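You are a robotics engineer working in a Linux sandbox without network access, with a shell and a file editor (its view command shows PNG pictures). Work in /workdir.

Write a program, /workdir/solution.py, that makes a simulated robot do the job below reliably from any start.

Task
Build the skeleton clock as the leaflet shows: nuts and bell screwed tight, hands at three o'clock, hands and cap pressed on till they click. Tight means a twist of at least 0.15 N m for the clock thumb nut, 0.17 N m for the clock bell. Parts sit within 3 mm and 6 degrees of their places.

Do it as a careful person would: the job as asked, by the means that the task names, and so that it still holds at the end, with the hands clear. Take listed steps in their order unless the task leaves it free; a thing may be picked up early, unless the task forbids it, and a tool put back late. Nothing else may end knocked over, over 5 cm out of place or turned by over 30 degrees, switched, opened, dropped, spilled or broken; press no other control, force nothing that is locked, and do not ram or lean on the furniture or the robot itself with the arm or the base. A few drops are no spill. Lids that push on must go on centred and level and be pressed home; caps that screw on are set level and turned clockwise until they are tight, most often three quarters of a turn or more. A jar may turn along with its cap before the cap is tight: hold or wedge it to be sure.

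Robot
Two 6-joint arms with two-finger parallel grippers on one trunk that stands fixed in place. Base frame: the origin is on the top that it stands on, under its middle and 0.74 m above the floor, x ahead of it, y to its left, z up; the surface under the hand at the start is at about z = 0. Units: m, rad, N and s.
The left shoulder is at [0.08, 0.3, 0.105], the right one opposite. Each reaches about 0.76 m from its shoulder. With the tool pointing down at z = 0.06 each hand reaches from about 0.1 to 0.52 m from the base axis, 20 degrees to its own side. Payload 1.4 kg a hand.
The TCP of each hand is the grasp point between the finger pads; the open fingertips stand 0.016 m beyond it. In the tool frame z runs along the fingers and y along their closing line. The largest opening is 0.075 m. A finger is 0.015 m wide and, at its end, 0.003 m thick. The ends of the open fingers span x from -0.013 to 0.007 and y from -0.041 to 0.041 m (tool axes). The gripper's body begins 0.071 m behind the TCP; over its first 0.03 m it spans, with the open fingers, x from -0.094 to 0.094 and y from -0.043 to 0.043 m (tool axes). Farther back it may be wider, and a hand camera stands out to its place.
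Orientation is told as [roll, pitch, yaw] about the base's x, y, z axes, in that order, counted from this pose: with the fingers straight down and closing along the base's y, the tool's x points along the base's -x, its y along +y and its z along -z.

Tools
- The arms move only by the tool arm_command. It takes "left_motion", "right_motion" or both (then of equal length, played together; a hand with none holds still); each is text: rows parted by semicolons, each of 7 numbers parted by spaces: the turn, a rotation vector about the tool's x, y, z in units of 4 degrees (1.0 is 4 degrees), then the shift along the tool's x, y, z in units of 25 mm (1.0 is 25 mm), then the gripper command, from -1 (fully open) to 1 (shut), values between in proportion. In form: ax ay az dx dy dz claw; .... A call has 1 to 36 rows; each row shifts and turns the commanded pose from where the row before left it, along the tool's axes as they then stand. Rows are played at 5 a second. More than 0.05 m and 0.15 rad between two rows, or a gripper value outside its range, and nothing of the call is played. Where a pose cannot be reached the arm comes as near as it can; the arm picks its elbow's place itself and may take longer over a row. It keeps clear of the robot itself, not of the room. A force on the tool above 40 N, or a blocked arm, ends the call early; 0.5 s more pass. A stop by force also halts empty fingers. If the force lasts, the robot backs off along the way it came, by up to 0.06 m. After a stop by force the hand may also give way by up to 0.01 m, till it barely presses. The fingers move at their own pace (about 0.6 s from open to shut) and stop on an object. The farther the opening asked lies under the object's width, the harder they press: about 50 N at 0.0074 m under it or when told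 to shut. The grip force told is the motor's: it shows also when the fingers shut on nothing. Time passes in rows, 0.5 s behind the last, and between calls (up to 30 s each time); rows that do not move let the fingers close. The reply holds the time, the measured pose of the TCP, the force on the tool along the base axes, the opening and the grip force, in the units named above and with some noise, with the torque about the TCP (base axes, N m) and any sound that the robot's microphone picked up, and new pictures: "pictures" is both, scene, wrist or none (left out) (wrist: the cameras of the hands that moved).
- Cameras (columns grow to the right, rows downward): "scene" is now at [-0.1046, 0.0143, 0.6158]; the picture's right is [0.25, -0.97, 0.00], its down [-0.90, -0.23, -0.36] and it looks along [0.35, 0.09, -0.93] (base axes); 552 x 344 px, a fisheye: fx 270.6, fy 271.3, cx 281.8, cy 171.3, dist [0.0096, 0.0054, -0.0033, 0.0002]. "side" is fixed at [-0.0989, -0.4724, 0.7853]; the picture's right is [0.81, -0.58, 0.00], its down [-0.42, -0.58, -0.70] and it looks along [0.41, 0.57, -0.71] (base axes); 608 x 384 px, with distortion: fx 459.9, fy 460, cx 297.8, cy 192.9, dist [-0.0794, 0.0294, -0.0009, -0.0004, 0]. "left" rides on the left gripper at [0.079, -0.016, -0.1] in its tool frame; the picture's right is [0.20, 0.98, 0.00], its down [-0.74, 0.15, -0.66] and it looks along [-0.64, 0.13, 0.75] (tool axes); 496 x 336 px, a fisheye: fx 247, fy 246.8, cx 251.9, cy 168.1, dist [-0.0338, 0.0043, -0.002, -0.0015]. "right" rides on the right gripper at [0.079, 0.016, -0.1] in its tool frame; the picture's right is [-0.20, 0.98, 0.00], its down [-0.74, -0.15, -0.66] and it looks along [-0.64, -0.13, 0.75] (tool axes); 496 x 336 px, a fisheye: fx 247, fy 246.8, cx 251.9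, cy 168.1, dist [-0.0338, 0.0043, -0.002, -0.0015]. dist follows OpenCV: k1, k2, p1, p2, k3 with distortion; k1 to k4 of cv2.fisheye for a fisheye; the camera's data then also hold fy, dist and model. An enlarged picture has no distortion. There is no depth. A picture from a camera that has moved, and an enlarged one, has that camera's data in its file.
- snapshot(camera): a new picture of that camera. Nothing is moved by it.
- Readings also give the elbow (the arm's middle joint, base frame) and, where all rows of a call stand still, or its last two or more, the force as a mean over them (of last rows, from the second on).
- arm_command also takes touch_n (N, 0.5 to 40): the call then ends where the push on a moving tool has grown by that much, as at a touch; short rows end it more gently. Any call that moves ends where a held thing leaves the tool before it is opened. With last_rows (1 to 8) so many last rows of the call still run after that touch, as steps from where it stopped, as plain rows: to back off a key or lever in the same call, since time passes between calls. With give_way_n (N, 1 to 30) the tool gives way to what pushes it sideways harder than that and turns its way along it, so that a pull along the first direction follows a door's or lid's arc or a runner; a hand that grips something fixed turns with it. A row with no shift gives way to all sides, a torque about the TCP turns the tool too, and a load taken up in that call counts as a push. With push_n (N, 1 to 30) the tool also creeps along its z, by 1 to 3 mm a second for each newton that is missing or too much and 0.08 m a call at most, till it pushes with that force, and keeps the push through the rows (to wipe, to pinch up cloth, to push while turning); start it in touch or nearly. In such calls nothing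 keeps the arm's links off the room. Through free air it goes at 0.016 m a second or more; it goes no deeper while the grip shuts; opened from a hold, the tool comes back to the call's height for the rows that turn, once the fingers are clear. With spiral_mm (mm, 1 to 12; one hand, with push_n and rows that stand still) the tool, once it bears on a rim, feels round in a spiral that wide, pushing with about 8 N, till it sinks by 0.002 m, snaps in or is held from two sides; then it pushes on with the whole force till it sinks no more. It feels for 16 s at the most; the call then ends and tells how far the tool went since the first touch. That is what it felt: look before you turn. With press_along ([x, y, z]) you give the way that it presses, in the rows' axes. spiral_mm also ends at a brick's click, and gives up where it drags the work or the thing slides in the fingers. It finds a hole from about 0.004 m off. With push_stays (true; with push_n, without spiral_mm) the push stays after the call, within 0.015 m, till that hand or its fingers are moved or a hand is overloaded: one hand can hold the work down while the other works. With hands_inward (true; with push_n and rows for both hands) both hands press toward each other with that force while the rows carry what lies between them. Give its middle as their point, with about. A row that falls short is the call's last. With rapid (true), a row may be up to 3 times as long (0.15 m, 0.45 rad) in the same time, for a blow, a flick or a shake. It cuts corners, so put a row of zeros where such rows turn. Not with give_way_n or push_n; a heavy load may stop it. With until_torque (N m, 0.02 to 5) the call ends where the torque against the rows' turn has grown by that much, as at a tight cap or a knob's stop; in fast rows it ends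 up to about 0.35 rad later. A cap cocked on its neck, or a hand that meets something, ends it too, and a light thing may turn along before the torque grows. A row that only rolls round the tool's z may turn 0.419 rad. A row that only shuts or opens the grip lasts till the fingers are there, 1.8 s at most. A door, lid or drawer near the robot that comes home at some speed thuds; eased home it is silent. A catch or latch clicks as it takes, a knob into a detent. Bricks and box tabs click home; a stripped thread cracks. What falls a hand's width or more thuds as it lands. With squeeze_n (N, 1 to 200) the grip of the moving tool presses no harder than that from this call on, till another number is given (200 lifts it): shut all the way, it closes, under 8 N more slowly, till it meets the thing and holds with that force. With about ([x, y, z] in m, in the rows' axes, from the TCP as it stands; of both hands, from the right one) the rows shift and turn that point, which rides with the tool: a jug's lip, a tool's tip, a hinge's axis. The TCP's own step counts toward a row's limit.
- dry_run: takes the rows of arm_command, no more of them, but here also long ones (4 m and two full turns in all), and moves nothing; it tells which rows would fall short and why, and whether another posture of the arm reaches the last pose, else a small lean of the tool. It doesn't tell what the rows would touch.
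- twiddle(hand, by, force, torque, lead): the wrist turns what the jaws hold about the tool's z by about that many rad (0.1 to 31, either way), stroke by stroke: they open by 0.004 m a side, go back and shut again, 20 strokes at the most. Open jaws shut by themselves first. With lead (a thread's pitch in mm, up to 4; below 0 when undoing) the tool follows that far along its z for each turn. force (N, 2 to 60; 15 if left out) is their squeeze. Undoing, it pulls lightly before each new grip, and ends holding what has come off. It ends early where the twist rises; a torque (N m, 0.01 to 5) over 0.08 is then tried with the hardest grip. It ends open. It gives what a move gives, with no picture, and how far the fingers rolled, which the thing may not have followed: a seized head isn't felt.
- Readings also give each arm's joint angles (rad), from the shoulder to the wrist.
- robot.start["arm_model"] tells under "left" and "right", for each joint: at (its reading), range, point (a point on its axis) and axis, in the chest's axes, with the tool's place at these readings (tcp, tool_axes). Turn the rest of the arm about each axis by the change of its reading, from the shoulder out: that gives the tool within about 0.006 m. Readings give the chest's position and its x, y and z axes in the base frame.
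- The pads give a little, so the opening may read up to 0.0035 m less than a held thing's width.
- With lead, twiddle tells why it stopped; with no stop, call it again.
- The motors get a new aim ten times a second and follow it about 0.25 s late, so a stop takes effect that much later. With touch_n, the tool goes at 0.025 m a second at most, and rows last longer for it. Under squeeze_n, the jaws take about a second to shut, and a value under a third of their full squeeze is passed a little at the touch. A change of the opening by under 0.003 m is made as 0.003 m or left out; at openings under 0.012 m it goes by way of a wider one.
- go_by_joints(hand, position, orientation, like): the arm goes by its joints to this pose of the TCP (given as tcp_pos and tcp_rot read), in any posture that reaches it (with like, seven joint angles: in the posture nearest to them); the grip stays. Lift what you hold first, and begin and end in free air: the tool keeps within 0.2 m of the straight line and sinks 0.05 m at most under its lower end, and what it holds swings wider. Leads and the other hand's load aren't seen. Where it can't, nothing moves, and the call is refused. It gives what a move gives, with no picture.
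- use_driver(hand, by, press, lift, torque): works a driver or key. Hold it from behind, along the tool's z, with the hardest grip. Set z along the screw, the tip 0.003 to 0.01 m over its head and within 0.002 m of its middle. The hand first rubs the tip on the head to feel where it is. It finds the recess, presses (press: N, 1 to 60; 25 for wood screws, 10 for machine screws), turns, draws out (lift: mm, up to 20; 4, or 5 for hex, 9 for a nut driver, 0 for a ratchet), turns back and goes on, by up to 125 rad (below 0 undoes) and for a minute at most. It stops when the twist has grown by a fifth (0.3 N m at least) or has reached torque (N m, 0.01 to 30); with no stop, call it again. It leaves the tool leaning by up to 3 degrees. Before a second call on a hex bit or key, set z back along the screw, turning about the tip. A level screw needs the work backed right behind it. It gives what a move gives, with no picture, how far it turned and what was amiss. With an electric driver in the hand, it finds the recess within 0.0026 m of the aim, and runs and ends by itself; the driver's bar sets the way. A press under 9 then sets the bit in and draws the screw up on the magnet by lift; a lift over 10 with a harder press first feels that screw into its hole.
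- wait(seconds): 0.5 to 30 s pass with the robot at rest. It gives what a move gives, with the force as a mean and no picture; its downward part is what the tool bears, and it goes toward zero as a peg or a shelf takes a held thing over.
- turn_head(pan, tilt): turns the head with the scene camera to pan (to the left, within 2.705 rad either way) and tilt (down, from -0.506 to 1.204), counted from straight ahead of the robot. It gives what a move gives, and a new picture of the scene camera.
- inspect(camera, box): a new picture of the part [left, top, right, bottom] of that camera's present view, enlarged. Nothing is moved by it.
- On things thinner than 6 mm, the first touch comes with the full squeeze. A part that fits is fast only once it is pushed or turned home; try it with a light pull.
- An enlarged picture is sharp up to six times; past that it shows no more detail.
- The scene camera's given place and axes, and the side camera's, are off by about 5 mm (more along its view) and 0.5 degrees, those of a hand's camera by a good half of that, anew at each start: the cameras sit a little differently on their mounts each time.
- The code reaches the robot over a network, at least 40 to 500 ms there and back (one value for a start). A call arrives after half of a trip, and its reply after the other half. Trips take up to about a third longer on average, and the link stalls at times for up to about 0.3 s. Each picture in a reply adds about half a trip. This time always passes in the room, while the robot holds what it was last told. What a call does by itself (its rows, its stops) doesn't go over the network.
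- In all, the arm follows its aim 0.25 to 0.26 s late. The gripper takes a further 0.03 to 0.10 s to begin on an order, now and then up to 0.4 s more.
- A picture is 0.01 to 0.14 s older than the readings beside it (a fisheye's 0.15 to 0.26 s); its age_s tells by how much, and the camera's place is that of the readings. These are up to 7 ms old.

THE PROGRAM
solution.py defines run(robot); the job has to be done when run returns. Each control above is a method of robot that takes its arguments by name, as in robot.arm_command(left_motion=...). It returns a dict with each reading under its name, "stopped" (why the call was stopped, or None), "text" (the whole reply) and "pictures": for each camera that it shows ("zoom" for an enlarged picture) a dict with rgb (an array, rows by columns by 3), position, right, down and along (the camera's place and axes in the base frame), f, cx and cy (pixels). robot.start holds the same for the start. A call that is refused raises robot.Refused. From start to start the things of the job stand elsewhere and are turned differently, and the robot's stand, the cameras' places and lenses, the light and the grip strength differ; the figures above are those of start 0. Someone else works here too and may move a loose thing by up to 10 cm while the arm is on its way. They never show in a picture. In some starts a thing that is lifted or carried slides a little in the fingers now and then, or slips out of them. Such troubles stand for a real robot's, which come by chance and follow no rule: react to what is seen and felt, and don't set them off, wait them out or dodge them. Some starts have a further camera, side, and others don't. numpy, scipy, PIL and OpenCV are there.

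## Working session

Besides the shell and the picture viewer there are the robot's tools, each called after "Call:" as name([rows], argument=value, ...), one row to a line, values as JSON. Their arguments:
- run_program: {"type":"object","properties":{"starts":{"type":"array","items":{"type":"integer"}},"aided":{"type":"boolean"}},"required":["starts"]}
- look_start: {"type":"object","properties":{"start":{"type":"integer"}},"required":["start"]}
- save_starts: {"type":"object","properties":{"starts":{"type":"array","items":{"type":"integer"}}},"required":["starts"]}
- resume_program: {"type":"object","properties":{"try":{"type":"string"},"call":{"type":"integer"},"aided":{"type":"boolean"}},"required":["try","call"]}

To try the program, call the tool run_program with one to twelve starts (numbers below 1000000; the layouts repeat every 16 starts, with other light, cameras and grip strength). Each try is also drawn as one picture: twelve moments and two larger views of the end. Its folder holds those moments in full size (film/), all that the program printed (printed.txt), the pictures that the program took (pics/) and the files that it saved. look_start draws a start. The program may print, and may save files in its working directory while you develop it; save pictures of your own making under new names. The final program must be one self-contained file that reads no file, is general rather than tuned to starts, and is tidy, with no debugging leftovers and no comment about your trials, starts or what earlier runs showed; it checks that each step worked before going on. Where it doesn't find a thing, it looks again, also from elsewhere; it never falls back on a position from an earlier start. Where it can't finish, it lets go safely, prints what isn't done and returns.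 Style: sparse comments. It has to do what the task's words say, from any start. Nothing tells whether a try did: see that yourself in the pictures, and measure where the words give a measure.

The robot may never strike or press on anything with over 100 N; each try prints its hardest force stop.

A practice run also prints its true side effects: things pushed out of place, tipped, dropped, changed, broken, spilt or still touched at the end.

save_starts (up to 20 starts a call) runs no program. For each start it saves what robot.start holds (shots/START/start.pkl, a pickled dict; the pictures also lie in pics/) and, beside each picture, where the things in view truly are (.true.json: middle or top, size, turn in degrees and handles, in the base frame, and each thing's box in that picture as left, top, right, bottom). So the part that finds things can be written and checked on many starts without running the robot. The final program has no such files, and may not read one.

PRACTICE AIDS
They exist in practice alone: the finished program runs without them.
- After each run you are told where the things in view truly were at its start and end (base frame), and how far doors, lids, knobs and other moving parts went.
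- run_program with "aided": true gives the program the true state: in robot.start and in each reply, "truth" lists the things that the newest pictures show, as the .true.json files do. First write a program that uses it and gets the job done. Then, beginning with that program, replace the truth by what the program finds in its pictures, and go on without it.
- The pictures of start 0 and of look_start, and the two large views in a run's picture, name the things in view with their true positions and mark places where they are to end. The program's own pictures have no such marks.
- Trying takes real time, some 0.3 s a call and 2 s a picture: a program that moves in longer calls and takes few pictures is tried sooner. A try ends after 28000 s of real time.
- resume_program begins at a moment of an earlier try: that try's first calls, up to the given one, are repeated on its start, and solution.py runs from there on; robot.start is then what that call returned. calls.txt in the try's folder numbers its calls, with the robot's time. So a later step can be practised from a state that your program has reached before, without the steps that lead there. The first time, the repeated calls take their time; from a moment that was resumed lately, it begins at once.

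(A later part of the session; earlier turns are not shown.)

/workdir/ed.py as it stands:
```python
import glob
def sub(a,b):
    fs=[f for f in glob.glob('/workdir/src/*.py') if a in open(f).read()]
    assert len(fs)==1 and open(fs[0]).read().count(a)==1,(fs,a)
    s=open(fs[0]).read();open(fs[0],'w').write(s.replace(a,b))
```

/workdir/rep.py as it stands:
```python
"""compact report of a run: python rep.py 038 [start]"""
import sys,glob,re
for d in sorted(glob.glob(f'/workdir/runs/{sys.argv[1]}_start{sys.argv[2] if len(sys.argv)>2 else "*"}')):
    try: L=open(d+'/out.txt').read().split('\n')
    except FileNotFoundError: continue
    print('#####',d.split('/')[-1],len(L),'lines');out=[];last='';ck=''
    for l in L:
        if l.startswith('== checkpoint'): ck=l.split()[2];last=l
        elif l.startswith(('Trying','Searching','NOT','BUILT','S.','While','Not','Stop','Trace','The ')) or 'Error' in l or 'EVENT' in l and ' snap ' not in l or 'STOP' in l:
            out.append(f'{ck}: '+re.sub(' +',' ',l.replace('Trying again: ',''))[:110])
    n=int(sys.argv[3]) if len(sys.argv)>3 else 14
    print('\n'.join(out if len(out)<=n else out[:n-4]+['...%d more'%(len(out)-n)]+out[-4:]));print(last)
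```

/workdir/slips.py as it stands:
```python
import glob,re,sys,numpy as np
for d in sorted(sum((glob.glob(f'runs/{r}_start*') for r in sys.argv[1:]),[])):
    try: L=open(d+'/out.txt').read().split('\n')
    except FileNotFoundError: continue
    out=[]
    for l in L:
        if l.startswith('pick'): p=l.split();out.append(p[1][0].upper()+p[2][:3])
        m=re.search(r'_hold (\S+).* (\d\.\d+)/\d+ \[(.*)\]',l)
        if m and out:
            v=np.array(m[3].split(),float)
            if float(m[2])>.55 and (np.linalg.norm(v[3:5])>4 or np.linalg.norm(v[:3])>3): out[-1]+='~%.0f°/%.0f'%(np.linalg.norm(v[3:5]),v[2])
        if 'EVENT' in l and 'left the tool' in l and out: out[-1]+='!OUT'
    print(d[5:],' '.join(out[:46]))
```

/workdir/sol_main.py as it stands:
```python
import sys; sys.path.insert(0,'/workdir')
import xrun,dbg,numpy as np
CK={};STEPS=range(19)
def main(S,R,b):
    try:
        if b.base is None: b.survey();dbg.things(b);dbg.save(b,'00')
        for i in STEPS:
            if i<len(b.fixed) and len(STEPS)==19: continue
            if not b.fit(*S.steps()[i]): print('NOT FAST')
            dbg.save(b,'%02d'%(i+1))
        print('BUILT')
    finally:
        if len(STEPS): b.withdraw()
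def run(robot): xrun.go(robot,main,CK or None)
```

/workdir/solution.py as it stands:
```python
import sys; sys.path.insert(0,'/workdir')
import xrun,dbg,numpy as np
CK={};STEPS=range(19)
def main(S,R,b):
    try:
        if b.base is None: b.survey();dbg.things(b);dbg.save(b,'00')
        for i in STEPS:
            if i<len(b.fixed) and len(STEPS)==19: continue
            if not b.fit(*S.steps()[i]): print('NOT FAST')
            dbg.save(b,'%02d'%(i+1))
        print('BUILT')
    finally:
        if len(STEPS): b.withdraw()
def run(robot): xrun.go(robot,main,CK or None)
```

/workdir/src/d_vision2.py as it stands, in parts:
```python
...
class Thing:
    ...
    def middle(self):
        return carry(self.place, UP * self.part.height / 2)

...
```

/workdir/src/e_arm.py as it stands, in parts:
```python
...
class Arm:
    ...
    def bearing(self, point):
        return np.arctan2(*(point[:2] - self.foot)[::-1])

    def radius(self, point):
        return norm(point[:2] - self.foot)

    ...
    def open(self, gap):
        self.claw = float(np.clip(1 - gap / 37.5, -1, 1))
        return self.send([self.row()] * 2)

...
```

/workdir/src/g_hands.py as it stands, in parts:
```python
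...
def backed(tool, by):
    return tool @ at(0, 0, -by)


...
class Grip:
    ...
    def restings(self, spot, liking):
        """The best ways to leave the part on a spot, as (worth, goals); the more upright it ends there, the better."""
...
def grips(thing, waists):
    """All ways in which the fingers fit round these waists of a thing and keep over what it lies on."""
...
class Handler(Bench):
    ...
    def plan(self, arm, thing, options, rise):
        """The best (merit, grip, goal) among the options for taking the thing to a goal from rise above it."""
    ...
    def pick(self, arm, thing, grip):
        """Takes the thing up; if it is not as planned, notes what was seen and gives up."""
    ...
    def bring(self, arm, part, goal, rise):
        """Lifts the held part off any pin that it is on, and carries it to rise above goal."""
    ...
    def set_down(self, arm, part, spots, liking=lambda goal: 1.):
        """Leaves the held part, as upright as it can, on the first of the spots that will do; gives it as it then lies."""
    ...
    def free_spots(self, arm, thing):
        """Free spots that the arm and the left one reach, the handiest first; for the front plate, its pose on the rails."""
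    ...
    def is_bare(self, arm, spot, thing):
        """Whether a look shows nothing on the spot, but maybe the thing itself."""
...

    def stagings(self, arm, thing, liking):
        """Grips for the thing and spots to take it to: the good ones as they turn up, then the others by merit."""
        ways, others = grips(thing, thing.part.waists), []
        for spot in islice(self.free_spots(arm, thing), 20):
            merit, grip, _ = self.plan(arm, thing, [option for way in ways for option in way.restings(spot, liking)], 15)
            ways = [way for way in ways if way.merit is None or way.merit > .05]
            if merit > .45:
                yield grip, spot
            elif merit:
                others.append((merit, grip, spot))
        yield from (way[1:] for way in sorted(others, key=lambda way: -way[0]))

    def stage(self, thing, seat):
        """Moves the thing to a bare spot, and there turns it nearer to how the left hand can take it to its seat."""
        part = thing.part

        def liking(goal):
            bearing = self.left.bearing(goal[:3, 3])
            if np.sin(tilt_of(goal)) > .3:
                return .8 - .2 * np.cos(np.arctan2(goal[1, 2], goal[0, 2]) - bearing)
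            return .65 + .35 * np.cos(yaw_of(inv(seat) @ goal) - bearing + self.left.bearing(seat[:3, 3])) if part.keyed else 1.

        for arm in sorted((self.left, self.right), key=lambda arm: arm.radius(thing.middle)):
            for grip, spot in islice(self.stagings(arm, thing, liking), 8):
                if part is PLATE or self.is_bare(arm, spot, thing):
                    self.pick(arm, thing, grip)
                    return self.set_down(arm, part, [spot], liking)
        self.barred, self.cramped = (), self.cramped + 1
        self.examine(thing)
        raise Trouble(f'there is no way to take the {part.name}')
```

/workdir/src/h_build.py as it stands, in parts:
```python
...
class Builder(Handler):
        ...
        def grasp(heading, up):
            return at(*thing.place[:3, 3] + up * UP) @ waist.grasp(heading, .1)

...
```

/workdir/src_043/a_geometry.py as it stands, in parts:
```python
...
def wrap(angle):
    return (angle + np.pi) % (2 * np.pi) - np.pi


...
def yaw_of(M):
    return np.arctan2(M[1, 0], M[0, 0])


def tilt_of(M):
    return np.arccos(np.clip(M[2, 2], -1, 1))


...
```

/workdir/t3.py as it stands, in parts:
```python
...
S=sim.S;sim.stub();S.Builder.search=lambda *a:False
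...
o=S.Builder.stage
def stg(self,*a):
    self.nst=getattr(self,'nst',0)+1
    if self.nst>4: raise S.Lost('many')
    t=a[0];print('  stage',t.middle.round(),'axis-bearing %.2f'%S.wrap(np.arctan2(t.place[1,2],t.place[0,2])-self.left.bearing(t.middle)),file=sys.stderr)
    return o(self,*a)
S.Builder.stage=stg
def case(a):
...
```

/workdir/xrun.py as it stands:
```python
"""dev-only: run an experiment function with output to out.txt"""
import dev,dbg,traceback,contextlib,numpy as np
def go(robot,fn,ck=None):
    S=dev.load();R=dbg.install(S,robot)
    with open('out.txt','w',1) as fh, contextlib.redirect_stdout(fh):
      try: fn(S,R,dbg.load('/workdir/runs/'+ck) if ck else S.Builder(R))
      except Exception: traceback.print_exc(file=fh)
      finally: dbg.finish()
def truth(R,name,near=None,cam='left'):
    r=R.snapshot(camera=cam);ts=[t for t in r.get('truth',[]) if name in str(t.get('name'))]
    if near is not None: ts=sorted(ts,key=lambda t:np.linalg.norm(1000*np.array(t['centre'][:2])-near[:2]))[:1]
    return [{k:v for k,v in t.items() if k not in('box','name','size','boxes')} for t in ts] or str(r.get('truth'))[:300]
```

```bash
cd /workdir && python - <<'E'
s=open('t3.py').read()
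s=s.replace("    return o(self,*a)\n","    t=a[0];print('  stage',t.middle.round(),'axis-bearing %.2f'%S.wrap(np.arctan2(t.place[1,2],t.place[0,2])-self.left.bearing(t.middle)),file=sys.stderr)\n    return o(self,*a)\n")
open('t3.py','w').write(s)
E
export OMP_NUM_THREADS=1 OPENBLAS_NUM_THREADS=1; (timeout 300 python t3.py 3 2>&1 | head -6 | cut -c1-150) & (timeout 300 python t3.py 15 2>&1 | head -7 | cut -c1-150 | sed 's/^/B /'); wait
```

```text
  stage [173. 378.   9.] axis-bearing -2.21
  stage [190. 425.   5.] axis-bearing 3.13
  stage [190. 425.   5.] axis-bearing 3.13
  stage [190. 425.   5.] axis-bearing 3.13
173 378 -1.6 043_start72 pil:L-.20/.89 put90 L-.20/1.00 put90 L-.20/1.00 put90 L-.20/1.00 put90
         26365728 function calls (26347502 primitive calls) in 65.669 seconds
B   stage [ 250. -100.    9.] axis-bearing 3.14
B   stage [265. -70.   5.] axis-bearing -3.11
B   stage [190. -40.   5.] axis-bearing -2.71
B   stage [265. -70.   5.] axis-bearing -2.85
B 250 -100 2.0 043_start75 pil:R-.05/.82 put90 R-.35/.92 put90 R-.35/.92 put90 R.40/.32 put11
B          33212969 function calls (33200042 primitive calls) in 66.626 seconds
B 
```

```bash
cd /workdir && python - <<'E'
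from ed import sub
s=open('src/g_hands.py').read()
i=s.index("    def stagings(self");j=s.index("        self.barred, self.cramped = (), self.cramped + 1")
new='''    def prospects(self, thing, seat):
        """A measure of how well the left hand could go on with the thing from a pose: stand it up, or take it to the seat."""
        part, cloud, known = thing.part, self.cloud(self.left, thing), {}

        def liking(goal):
            tilt, key = tilt_of(goal), tuple(np.round(np.r_[5 * goal[:3, 2], goal[:2, 3] / 15]))
            if np.sin(tilt) < .4:
                turn = yaw_of(inv(seat) @ goal) - self.left.bearing(goal[:3, 3]) + self.left.bearing(seat[:3, 3])
                return .65 + .35 * np.cos(turn) if part.keyed else 1.
            if key not in known:
                yaw, lean = np.arctan2(goal[2, 1], goal[2, 0]), min(.37 * tilt, .58)
                tools = [goal @ part.waist.grasp(*way) for way in ((yaw, lean - tilt), (yaw + np.pi, tilt - lean))]
                known[key] = max(self.merit(self.left, tool, backed(tool, 25), part.waist.width + 12, cloud) for tool in tools)
            return .4 + .6 * max(known[key], 0)

        return liking

    def stagings(self, thing, liking):
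        """Arms and grips for the thing, and spots to take it to; those that leave it best come first."""
        ways = {arm: grips(thing, thing.part.waists) for arm in sorted((self.left, self.right), key=lambda arm: arm.radius(thing.middle))}
        for least, arm in product((.35, .09, 0), ways):
            for spot in islice(self.free_spots(arm, thing), 16):
                options = [option for way in ways[arm] for option in way.restings(spot, liking) if option[0] > least]
                merit, grip, _ = self.plan(arm, thing, options, 15)
                ways[arm] = [way for way in ways[arm] if way.merit is None or way.merit > .05]
                if merit > least:
                    yield arm, grip, spot

    def stage(self, thing, seat):
        """Moves the thing to a bare spot, and there turns it nearer to how the left hand can take it to its seat."""
        part, liking = thing.part, self.prospects(thing, seat)
        for arm, grip, spot in islice(self.stagings(thing, liking), 12):
            if part is PLATE or self.is_bare(arm, spot, thing):
                self.pick(arm, thing, grip)
                return self.set_down(arm, part, [spot], liking)
'''
open('src/g_hands.py','w').write(s[:i]+new+s[j:])
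E
export OMP_NUM_THREADS=1 OPENBLAS_NUM_THREADS=1; time timeout 560 python t3.py 2>/dev/null | cut -c1-200
```

```text
173 378 0.0 043_start72 pil:L-.20/.78 put90 L-.60/.94 put L.18/.99
173 378 1.6 043_start72 pil:L-.20/.97 put73 L.40/.95 put11 L.18/.96
173 378 3.1 043_start72 pil:L-.05/.96 put90 L.70/1.00 put11 L.18/.95
173 378 -1.6 043_start72 pil:L-.20/.89 put96 L.70/.99 put11 L.18/.96
146 24 0.5 043_start72 pil:L.40/.94 put11 L.18/.94
146 24 1.9 043_start72 pil:L.70/1.00 put11 L.18/.96
146 24 3.6 043_start72 pil:L.10/.93 put90 L.70/1.00 put11 L.18/.96
146 24 5.0 043_start72 pil:L.10/1.00 put90 L.55/.66 put11 L.18/.94
200 520 0.0 043_start74 pil:L.25/.96 put90 L.55/.80 put11 L.25/.94
200 520 2.0 043_start74 pil:L-.05/.96 put90 L.70/.67 put11 L.25/.94
200 520 4.0 043_start74 pil:L.40/.99 put11 L.25/.94
480 420 0.0 043_start75 pil:L.25/.89 put79 R.31/.68 put11 L.18/.93
480 420 2.0 043_start75 pil:L.40/.85 put11 L.18/.94
480 420 4.0 043_start75 pil:L.55/.61 put11 L.18/.94
250 -100 0.0 043_start75 pil:R.10/.97 put90 L.70/.99 put11 L.18/.93
250 -100 2.0 043_start75 pil:R-.05/.82 put90 L.70/.80 put11 L.18/.93
real	1m22.773s
user	2m32.926s
sys	0m3.141s
```

```bash
cd /workdir && export OMP_NUM_THREADS=1 OPENBLAS_NUM_THREADS=1; sed -i 's/Pool(4)/Pool(2)/' sim.py
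time timeout 560 python sim.py 043_start73 043_start74 043_start75 042_start67 042_start66 042_start71 | cut -c1-700
```

```text
043_start73 bar:L.18/.96 | bra:L-.05/.95 | cop:L.18/.95 | esc:L-.20/.70 | anc:L.25/.99 | pil:L.32/.97 | pil:L.25/.97 | pil:L.25/.92 | pil:L-.48/.24 put L.25/.93 | fro:L.25/.61 | thu:L.25/.99 sw29 | thu:L.18/.78 sw35 | thu:L.10/.98 sw35 | thu:L.32/.75 sw35 | bel:L.25/.90 sw34 sw14 | dia:R.10/.96 put L.18/.98 | hou:R.10/.96 put L.18/.93 | min:R.10/.96 put L.25/1.00 | cap:R-.35/.70 put L.18/.71
043_start74 bar:L-.05/.93 | bra:L.70/.85 put L.18/.99 | cop:L.10/.97 | esc:L.10/.98 | anc:R.53/.36 put6 L.32/.72 | pil:L.18/.89 | pil:L.18/.94 | pil:L.18/.86 | pil:L.40/.81 | fro:L.10/.96 | thu:L.18/.78 sw35 | thu:L.10/.98 sw35 | thu:L.10/.91 sw35 | thu:L.10/.93 sw35 | bel:L.25/.97 sw35 sw14 | dia:R.10/.96 put L.10/.97 | hou:L.32/.78 | min:L-.35/.62 | cap:L-.20/.93
043_start75 bar:L.10/.95 | bra:L.25/.94 | cop:L.10/.93 | esc:L.10/.80 | anc:L.18/.93 | pil:L.25/.84 | pil:L.18/.97 | pil:L.18/.93 | pil:L.55/.98 | fro:L.18/.96 | thu:L.18/.99 sw35 | thu:L-.05/.92 sw35 | thu:L-.35/.60 sw35 | thu:L-.35/.93 sw35 | bel:L.18/.85 sw35 sw14 | dia:R.25/.95 put L.10/.98 | hou:R.10/.96 put L.10/.70 | min:R.10/.93 put L.10/.98 | cap:R-.05/.99 put L-.20/.93
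042_start67 bar:L.10/.99 | bra:L.25/.92 | cop:L-.35/.64 | esc:L.18/.94 | anc:L-.05/.74 | pil:L.25/.96 | pil:L.18/.93 | pil:L.18/.94 | pil:L-.48/.41 | fro:L.18/.97 | thu:L-.35/.92 sw35 | thu:L.10/.89 sw35 | thu:R-.05/.95 put L-.05/.92 sw35 | thu:FAIL Lost('the thumb nut is not to be found') | bel:L.55/.99 sw35 sw14 | dia:R.40/.84 put6 L.18/.99 | hou:L-.35/.67 | min:R.10/.97 put L.18/.99 | cap:R-.20/.96 put L.10/.77
042_start66 bar:L-.05/.93 | bra:L.40/.78 | cop:L.10/.93 | esc:L.25/.92 | anc:L.18/1.00 | pil:L.18/.96 | pil:L.18/.96 | pil:L.18/1.00 | pil:L.32/.97 | fro:L.10/.96 | thu:L-.20/.81 sw35 | thu:L.10/.93 sw35 | thu:L.10/.93 sw35 | thu:L.10/.93 sw35 | bel:L.40/.95 sw35 sw14 | dia:L.55/.74 | hou:L.10/.26 | min:L.10/.39 | cap:L-.20/.93
042_start71 bar:L-.05/.93 | bra:L.25/.95 | cop:L-.35/.89 put90 L-.48/.81 put6 L.10/.94 | esc:L.10/.94 | anc:L.18/.99 | pil:L-.20/.81 | pil:L.18/1.00 | pil:L.18/.94 | pil:L.25/.95 | fro:L.10/.96 | thu:L.10/.96 sw35 | thu:L.10/1.00 sw35 | thu:L.10/.84 sw35 | thu:L.10/1.00 sw35 | bel:L.40/.99 sw35 sw14 | dia:R.25/.87 Trying again: there is no clear way. R.32/.86 R.25/.61 put6 L.10/.79 | hou:L-.05/.71 | min:L.32/.77 | cap:L.10/.94
real	2m13.531s
user	3m51.958s
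sys	0m3.713s
```

```bash
cd /workdir && cp sol_main.py solution.py
```

```text
(no output)
```

Call:
run_program(starts=[76,77,78,79], aided=true)

```text
start 76: the program ran to its end; ended at 1584 s after 832 calls; force stops 0; side effects: none; picture: runs/044_start76/film.png
truly, at the start (base frame, m): spring barrel middle [0.375, 0.45, 0.018], turned -90.0 degrees; large brass wheel middle [0.416, 0.343, 0.027], turned -130.0 degrees; copper wheel middle [0.137, 0.422, 0.019], turned -39.0 degrees; steel escape wheel middle [0.281, 0.477, 0.031], turned 14.0 degrees; blue anchor middle [0.154, 0.206, 0.021], turned 120.0 degrees; clock pillar middle [0.445, 0.56, 0.022], turned -54.0 degrees; clock pillar middle [0.65, 0.364, 0.022], turned 164.0 degrees; clock pillar middle [0.488, 0.228, 0.022], turned -135.0 degrees; clock pillar middle [0.209, 0.537, 0.022], turned 177.0 degrees; front plate middle [0.4, -0.061, 0.014], turned -90.0 degrees; enamel clock face middle [0.426, -0.255, 0.01], turned -171.0 degrees; clock thumb nut middle [0.174, 0.042, 0.007], turned 35.0 degrees; clock thumb nut middle [0.188, -0.068, 0.007], turned 67.0 degrees; clock thumb nut middle [0.267, -0.062, 0.007], turned -150.0 degrees; clock thumb nut middle [0.113, -0.223, 0.007], turned -101.0 degrees; short hour hand middle [0.264, -0.244, 0.005], turned 69.0 degrees
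truly, at the end (base frame, m): spring barrel middle [0.252, 0.13, 0.033], turned 135.0 degrees; large brass wheel middle [0.295, 0.13, 0.042], turned -145.0 degrees; copper wheel middle [0.323, 0.103, 0.044], turned 171.0 degrees; steel escape wheel middle [0.343, 0.13, 0.046], turned -139.0 degrees; blue anchor middle [0.368, 0.13, 0.046], turned -90.0 degrees; clock pillar middle [0.38, 0.185, 0.047], turned -114.0 degrees; clock pillar middle [0.65, 0.364, 0.022], turned 164.0 degrees; clock pillar middle [0.38, 0.075, 0.047], turned 134.0 degrees; clock pillar middle [0.23, 0.075, 0.047], turned 53.0 degrees; front plate middle [0.4, -0.061, 0.014], turned -90.0 degrees; enamel clock face middle [0.426, -0.255, 0.01], turned -171.0 degrees; clock thumb nut middle [0.174, 0.042, 0.007], turned 35.0 degrees; clock thumb nut middle [0.188, -0.068, 0.007], turned 67.0 degrees; clock thumb nut middle [0.267, -0.062, 0.007], turned -150.0 degrees; clock thumb nut middle [0.113, -0.223, 0.007], turned -101.0 degrees; short hour hand middle [0.264, -0.244, 0.005], turned 69.0 degrees

start 77: the program ran to its end; ended at 469 s after 222 calls; force stops 0; side effects: none; picture: runs/044_start77/film.png
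truly, at the start (base frame, m): spring barrel middle [0.615, 0.491, 0.008], turned -99.0 degrees; large brass wheel middle [0.061, 0.532, 0.017], turned -171.0 degrees; copper wheel middle [0.254, 0.542, 0.029], turned -169.0 degrees; steel escape wheel middle [0.132, 0.377, 0.021], turned -21.0 degrees; blue anchor middle [0.419, 0.367, 0.031], turned 97.0 degrees; clock pillar middle [0.098, 0.455, 0.022], turned -65.0 degrees; clock pillar middle [0.472, 0.586, 0.022], turned 134.0 degrees; clock pillar middle [0.166, 0.61, 0.022], turned 100.0 degrees; clock pillar middle [0.342, 0.337, 0.022], turned -88.0 degrees; front plate middle [0.398, 0.062, 0.014], turned -90.0 degrees; enamel clock face middle [0.438, -0.126, 0.015], turned -82.0 degrees; clock thumb nut middle [0.124, 0.144, 0.007], turned -160.0 degrees; clock thumb nut middle [0.159, 0.062, 0.007], turned -57.0 degrees; clock thumb nut middle [0.23, 0.086, 0.007], turned 143.0 degrees; clock thumb nut middle [0.076, 0.013, 0.007], turned -154.0 degrees; short hour hand middle [0.271, -0.076, 0.005], turned -68.0 degrees
truly, at the end (base frame, m): spring barrel middle [0.615, 0.491, 0.008], turned -99.0 degrees; large brass wheel middle [0.061, 0.532, 0.017], turned -171.0 degrees; copper wheel middle [0.254, 0.542, 0.029], turned -169.0 degrees; steel escape wheel middle [0.132, 0.377, 0.021], turned -21.0 degrees; blue anchor middle [0.419, 0.367, 0.031], turned 97.0 degrees; clock pillar middle [0.098, 0.455, 0.022], turned -65.0 degrees; clock pillar middle [0.472, 0.586, 0.022], turned 134.0 degrees; clock pillar middle [0.166, 0.61, 0.022], turned 100.0 degrees; clock pillar middle [0.342, 0.337, 0.022], turned -88.0 degrees; front plate middle [0.398, 0.062, 0.014], turned -90.0 degrees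; enamel clock face middle [0.438, -0.126, 0.015], turned -82.0 degrees; clock thumb nut middle [0.124, 0.144, 0.007], turned -160.0 degrees; clock thumb nut middle [0.159, 0.062, 0.007], turned -57.0 degrees; clock thumb nut middle [0.23, 0.086, 0.007], turned 143.0 degrees; clock thumb nut middle [0.076, 0.013, 0.007], turned -154.0 degrees; short hour hand middle [0.271, -0.076, 0.005], turned -68.0 degrees

start 78: the program ran to its end; ended at 3127 s after 1617 calls; force stops 0; side effects: none; picture: runs/044_start78/film.png
truly, at the start (base frame, m): spring barrel middle [0.361, 0.244, 0.018], turned -89.0 degrees; large brass wheel middle [0.467, 0.213, 0.017], turned -82.0 degrees; copper wheel middle [0.147, 0.187, 0.019], turned 0.0 degrees; steel escape wheel middle [0.15, 0.295, 0.021], turned -158.0 degrees; blue anchor middle [0.463, 0.521, 0.021], turned 175.0 degrees; clock pillar middle [0.287, 0.414, 0.032], turned -153.0 degrees; clock pillar middle [0.292, 0.466, 0.022], turned 65.0 degrees; clock pillar middle [0.158, 0.46, 0.022], turned 102.0 degrees; clock pillar middle [0.17, -0.026, 0.022], turned -21.0 degrees; front plate middle [0.394, -0.112, 0.014], turned -76.0 degrees; enamel clock face middle [0.438, -0.304, 0.009], turned -175.0 degrees; clock thumb nut middle [0.251, -0.041, 0.007], turned 102.0 degrees; clock thumb nut middle [0.189, -0.125, 0.007], turned -4.0 degrees; clock thumb nut middle [0.231, -0.113, 0.007], turned 175.0 degrees; clock thumb nut middle [0.115, -0.187, 0.007], turned -169.0 degrees; short hour hand middle [0.261, -0.29, 0.005], turned -123.0 degrees
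truly, at the end (base frame, m): spring barrel middle [0.252, 0.08, 0.033], turned 91.0 degrees; large brass wheel middle [0.295, 0.08, 0.042], turned 171.0 degrees; copper wheel middle [0.322, 0.053, 0.044], turned -46.0 degrees; steel escape wheel middle [0.343, 0.08, 0.046], turned -113.0 degrees; blue anchor middle [0.368, 0.08, 0.046], turned -91.0 degrees; clock pillar middle [0.38, 0.025, 0.047], turned 69.0 degrees; clock pillar middle [0.38, 0.135, 0.047], turned -40.0 degrees; clock pillar middle [0.23, 0.135, 0.047], turned 23.0 degrees; clock pillar middle [0.23, 0.025, 0.047], turned -111.0 degrees; front plate middle [0.304, 0.08, 0.07], turned -90.0 degrees; enamel clock face middle [0.438, -0.304, 0.009], turned -175.0 degrees; clock thumb nut middle [0.38, 0.025, 0.079], turned -28.0 degrees; clock thumb nut middle [0.23, 0.025, 0.079], turned -1.0 degrees; clock thumb nut middle [0.38, 0.135, 0.079], turned -157.0 degrees; clock thumb nut middle [0.23, 0.135, 0.079], turned -15.0 degrees; short hour hand middle [0.261, -0.29, 0.005], turned -123.0 degrees

start 79: the program ran to its end; ended at 2609 s after 1382 calls; force stops 0; side effects: none; picture: runs/044_start79/film.png
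truly, at the start (base frame, m): spring barrel middle [0.297, 0.589, 0.018], turned -81.0 degrees; large brass wheel middle [0.136, 0.417, 0.017], turned -156.0 degrees; copper wheel middle [0.393, 0.43, 0.029], turned 120.0 degrees; steel escape wheel middle [0.098, 0.56, 0.021], turned -145.0 degrees; blue anchor middle [0.254, 0.384, 0.031], turned 126.0 degrees; clock pillar middle [0.377, 0.566, 0.032], turned 105.0 degrees; clock pillar middle [0.154, 0.513, 0.022], turned -39.0 degrees; clock pillar middle [0.376, 0.507, 0.032], turned 141.0 degrees; clock pillar middle [0.321, 0.509, 0.032], turned -162.0 degrees; front plate middle [0.38, 0.045, 0.014], turned -90.0 degrees; enamel clock face middle [0.407, -0.149, 0.012], turned -7.0 degrees; clock thumb nut middle [0.143, 0.083, 0.007], turned -17.0 degrees; clock thumb nut middle [0.234, 0.038, 0.007], turned -10.0 degrees; clock thumb nut middle [0.169, 0.017, 0.007], turned -179.0 degrees; clock thumb nut middle [0.15, -0.049, 0.007], turned -91.0 degrees; short hour hand middle [0.243, -0.062, 0.005], turned -129.0 degrees
truly, at the end (base frame, m): spring barrel middle [0.253, 0.23, 0.033], turned -141.0 degrees; large brass wheel middle [0.295, 0.23, 0.042], turned 54.0 degrees; copper wheel middle [0.322, 0.203, 0.044], turned 4.0 degrees; steel escape wheel middle [0.344, 0.23, 0.046], turned 64.0 degrees; blue anchor middle [0.368, 0.23, 0.046], turned -90.0 degrees; clock pillar middle [0.23, 0.175, 0.047], turned -29.0 degrees; clock pillar middle [0.379, 0.175, 0.047], turned -173.0 degrees; clock pillar middle [0.38, 0.285, 0.047], turned 51.0 degrees; clock pillar middle [0.23, 0.285, 0.047], turned -158.0 degrees; front plate middle [0.306, 0.23, 0.07], turned -90.0 degrees; enamel clock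 face middle [0.295, 0.23, 0.074], turned -90.0 degrees; clock thumb nut middle [0.38, 0.175, 0.079], turned 119.0 degrees; clock thumb nut middle [0.23, 0.175, 0.079], turned 54.0 degrees; clock thumb nut middle [0.38, 0.285, 0.079], turned -13.0 degrees; clock thumb nut middle [0.23, 0.285, 0.079], turned 75.0 degrees; short hour hand middle [0.295, 0.219, 0.088], turned -89.0 degrees
```

```bash
cd /workdir && python rep.py 044 '*' 16; python slips.py 044
```

```text
##### 044_start76 320 lines
08: Searching for the pillar.
08: Searching for the pillar.
08: Searching for the pillar.
08: Searching for the pillar.
08: Searching for the pillar.
08: Searching for the pillar.
08: Traceback (most recent call last):
08: S.Lost: the pillar is not to be found
== checkpoint 08 538 t=995 cpu=295
##### 044_start77 95 lines
00: there is no way to take the barrel.
00: there is no way to take the barrel.
00: there is no way to take the barrel.
00: there is no way to take the barrel.
00: there is no way to take the barrel.
00: there is no way to take the barrel.
00: there is no way to take the barrel.
00: there is no way to take the barrel.
00: there is no way to take the barrel.
00: there is no way to take the barrel.
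00: there is no way to take the barrel.
00: there is no way to take the barrel.
...6 more
00: there is no way to take the barrel.
00: there is no way to take the barrel.
00: Traceback (most recent call last):
00: S.Lost: the barrel does not get into its place
== checkpoint 00 177 t=322 cpu=74
##### 044_start78 764 lines
10: the thumb nut is not where it was.
14: the bell is not where it was.
14: something is in the way by the bell.
14:  EVENT 1289 thud stopped in row 7 (left hand): the held thing left the tool; the commanded pose i [238. -26. 1
14:  STOP (75, 130, None) -1.7 q [1.05 0.32 1.34 1.23 1.62 0.36] elbow 57.0 tip [248. -16. 128.] goal [0.56 0.56 1
14: stopped in row 7 (left hand): the held thing left the tool; the commanded pose is now the measured one.
14: Searching for the bell.
14: Searching for the bell.
14: Searching for the bell.
14: Searching for the bell.
14: Searching for the bell.
14: Searching for the bell.
14: Traceback (most recent call last):
14: S.Lost: the bell is not to be found
== checkpoint 14 1195 t=2234 cpu=229
##### 044_start79 831 lines
19: BUILT
== checkpoint 19 1381 t=2601 cpu=227
044_start76 Lbar Lbra Lcop Lesc Lanc Lpil Lpil Lpil~12°/-1 Lpil Lpil
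044_start77 
044_start78 Lbar Lbra Lcop Lesc Lanc Lpil Lpil Lpil Lpil Lpil Lpil Lfro Lthu Lthu Lthu Rthu Lthu Rthu Lthu Lbel Lbel Lbel Lbel!OUT
044_start79 Lbar Lbra Lcop Lesc Lanc Lpil Lpil Lpil Lpil Lpil Lpil Lfro Lthu Lthu Lthu Lthu Lbel Rdia Ldia Lhou Lmin Lcap
```

```bash
cd /workdir; wc -l src/*.py; ls
```

```text
   102 src/a_geometry.py
   126 src/b_shapes.py
   218 src/c_parts.py
   183 src/d_vision.py
   135 src/d_vision2.py
   294 src/e_arm.py
   319 src/f_bench.py
   329 src/g_hands.py
   300 src/h_build.py
  2006 total
__pycache__
b1.py
b2.py
ba1.pkl
ba1.py
ba2.pkl
ba2.py
ba3.pkl
ba3.py
ba4.py
bases.pkl
c1.py
c2.py
c3.py
c4.py
d1.py
d10.py
d11.py
d12.py
d13.py
d2.py
d3.py
d4.py
d5.py
d6.py
d7.py
d8.py
d9.py
dbg.py
dev.py
e1.py
ed.py
ex.py
exp.py
f1.pkl
f1.py
f10.py
f11.py
f12.py
f2.py
f3.py
f4.py
f5.py
f6.pkl
f6.py
f7.py
f8.py
f9.py
fits.py
g2.py
g3.py
g4.py
g5.py
g6.py
g_parts.py
g_plate.py
geo1.py
h1.py
h2.py
harness.py
kin.py
lab.py
m2.py
mont.py
mos.py
off.py
p1.py
pics
q1.py
q2.py
q3.pkl
q3.py
q4.py
q5.py
r1.py
rep.py
runs
shots
sim.py
slips.py
sol_main.py
sol_x2.py
solution.py
src
src_041
src_043
src_ctx6
start0
t1.py
t2.py
t3.py
t4.py
t5.py
t6.py
t7.py
tl.py
truth.py
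v
vis0.py
xrun.py
```

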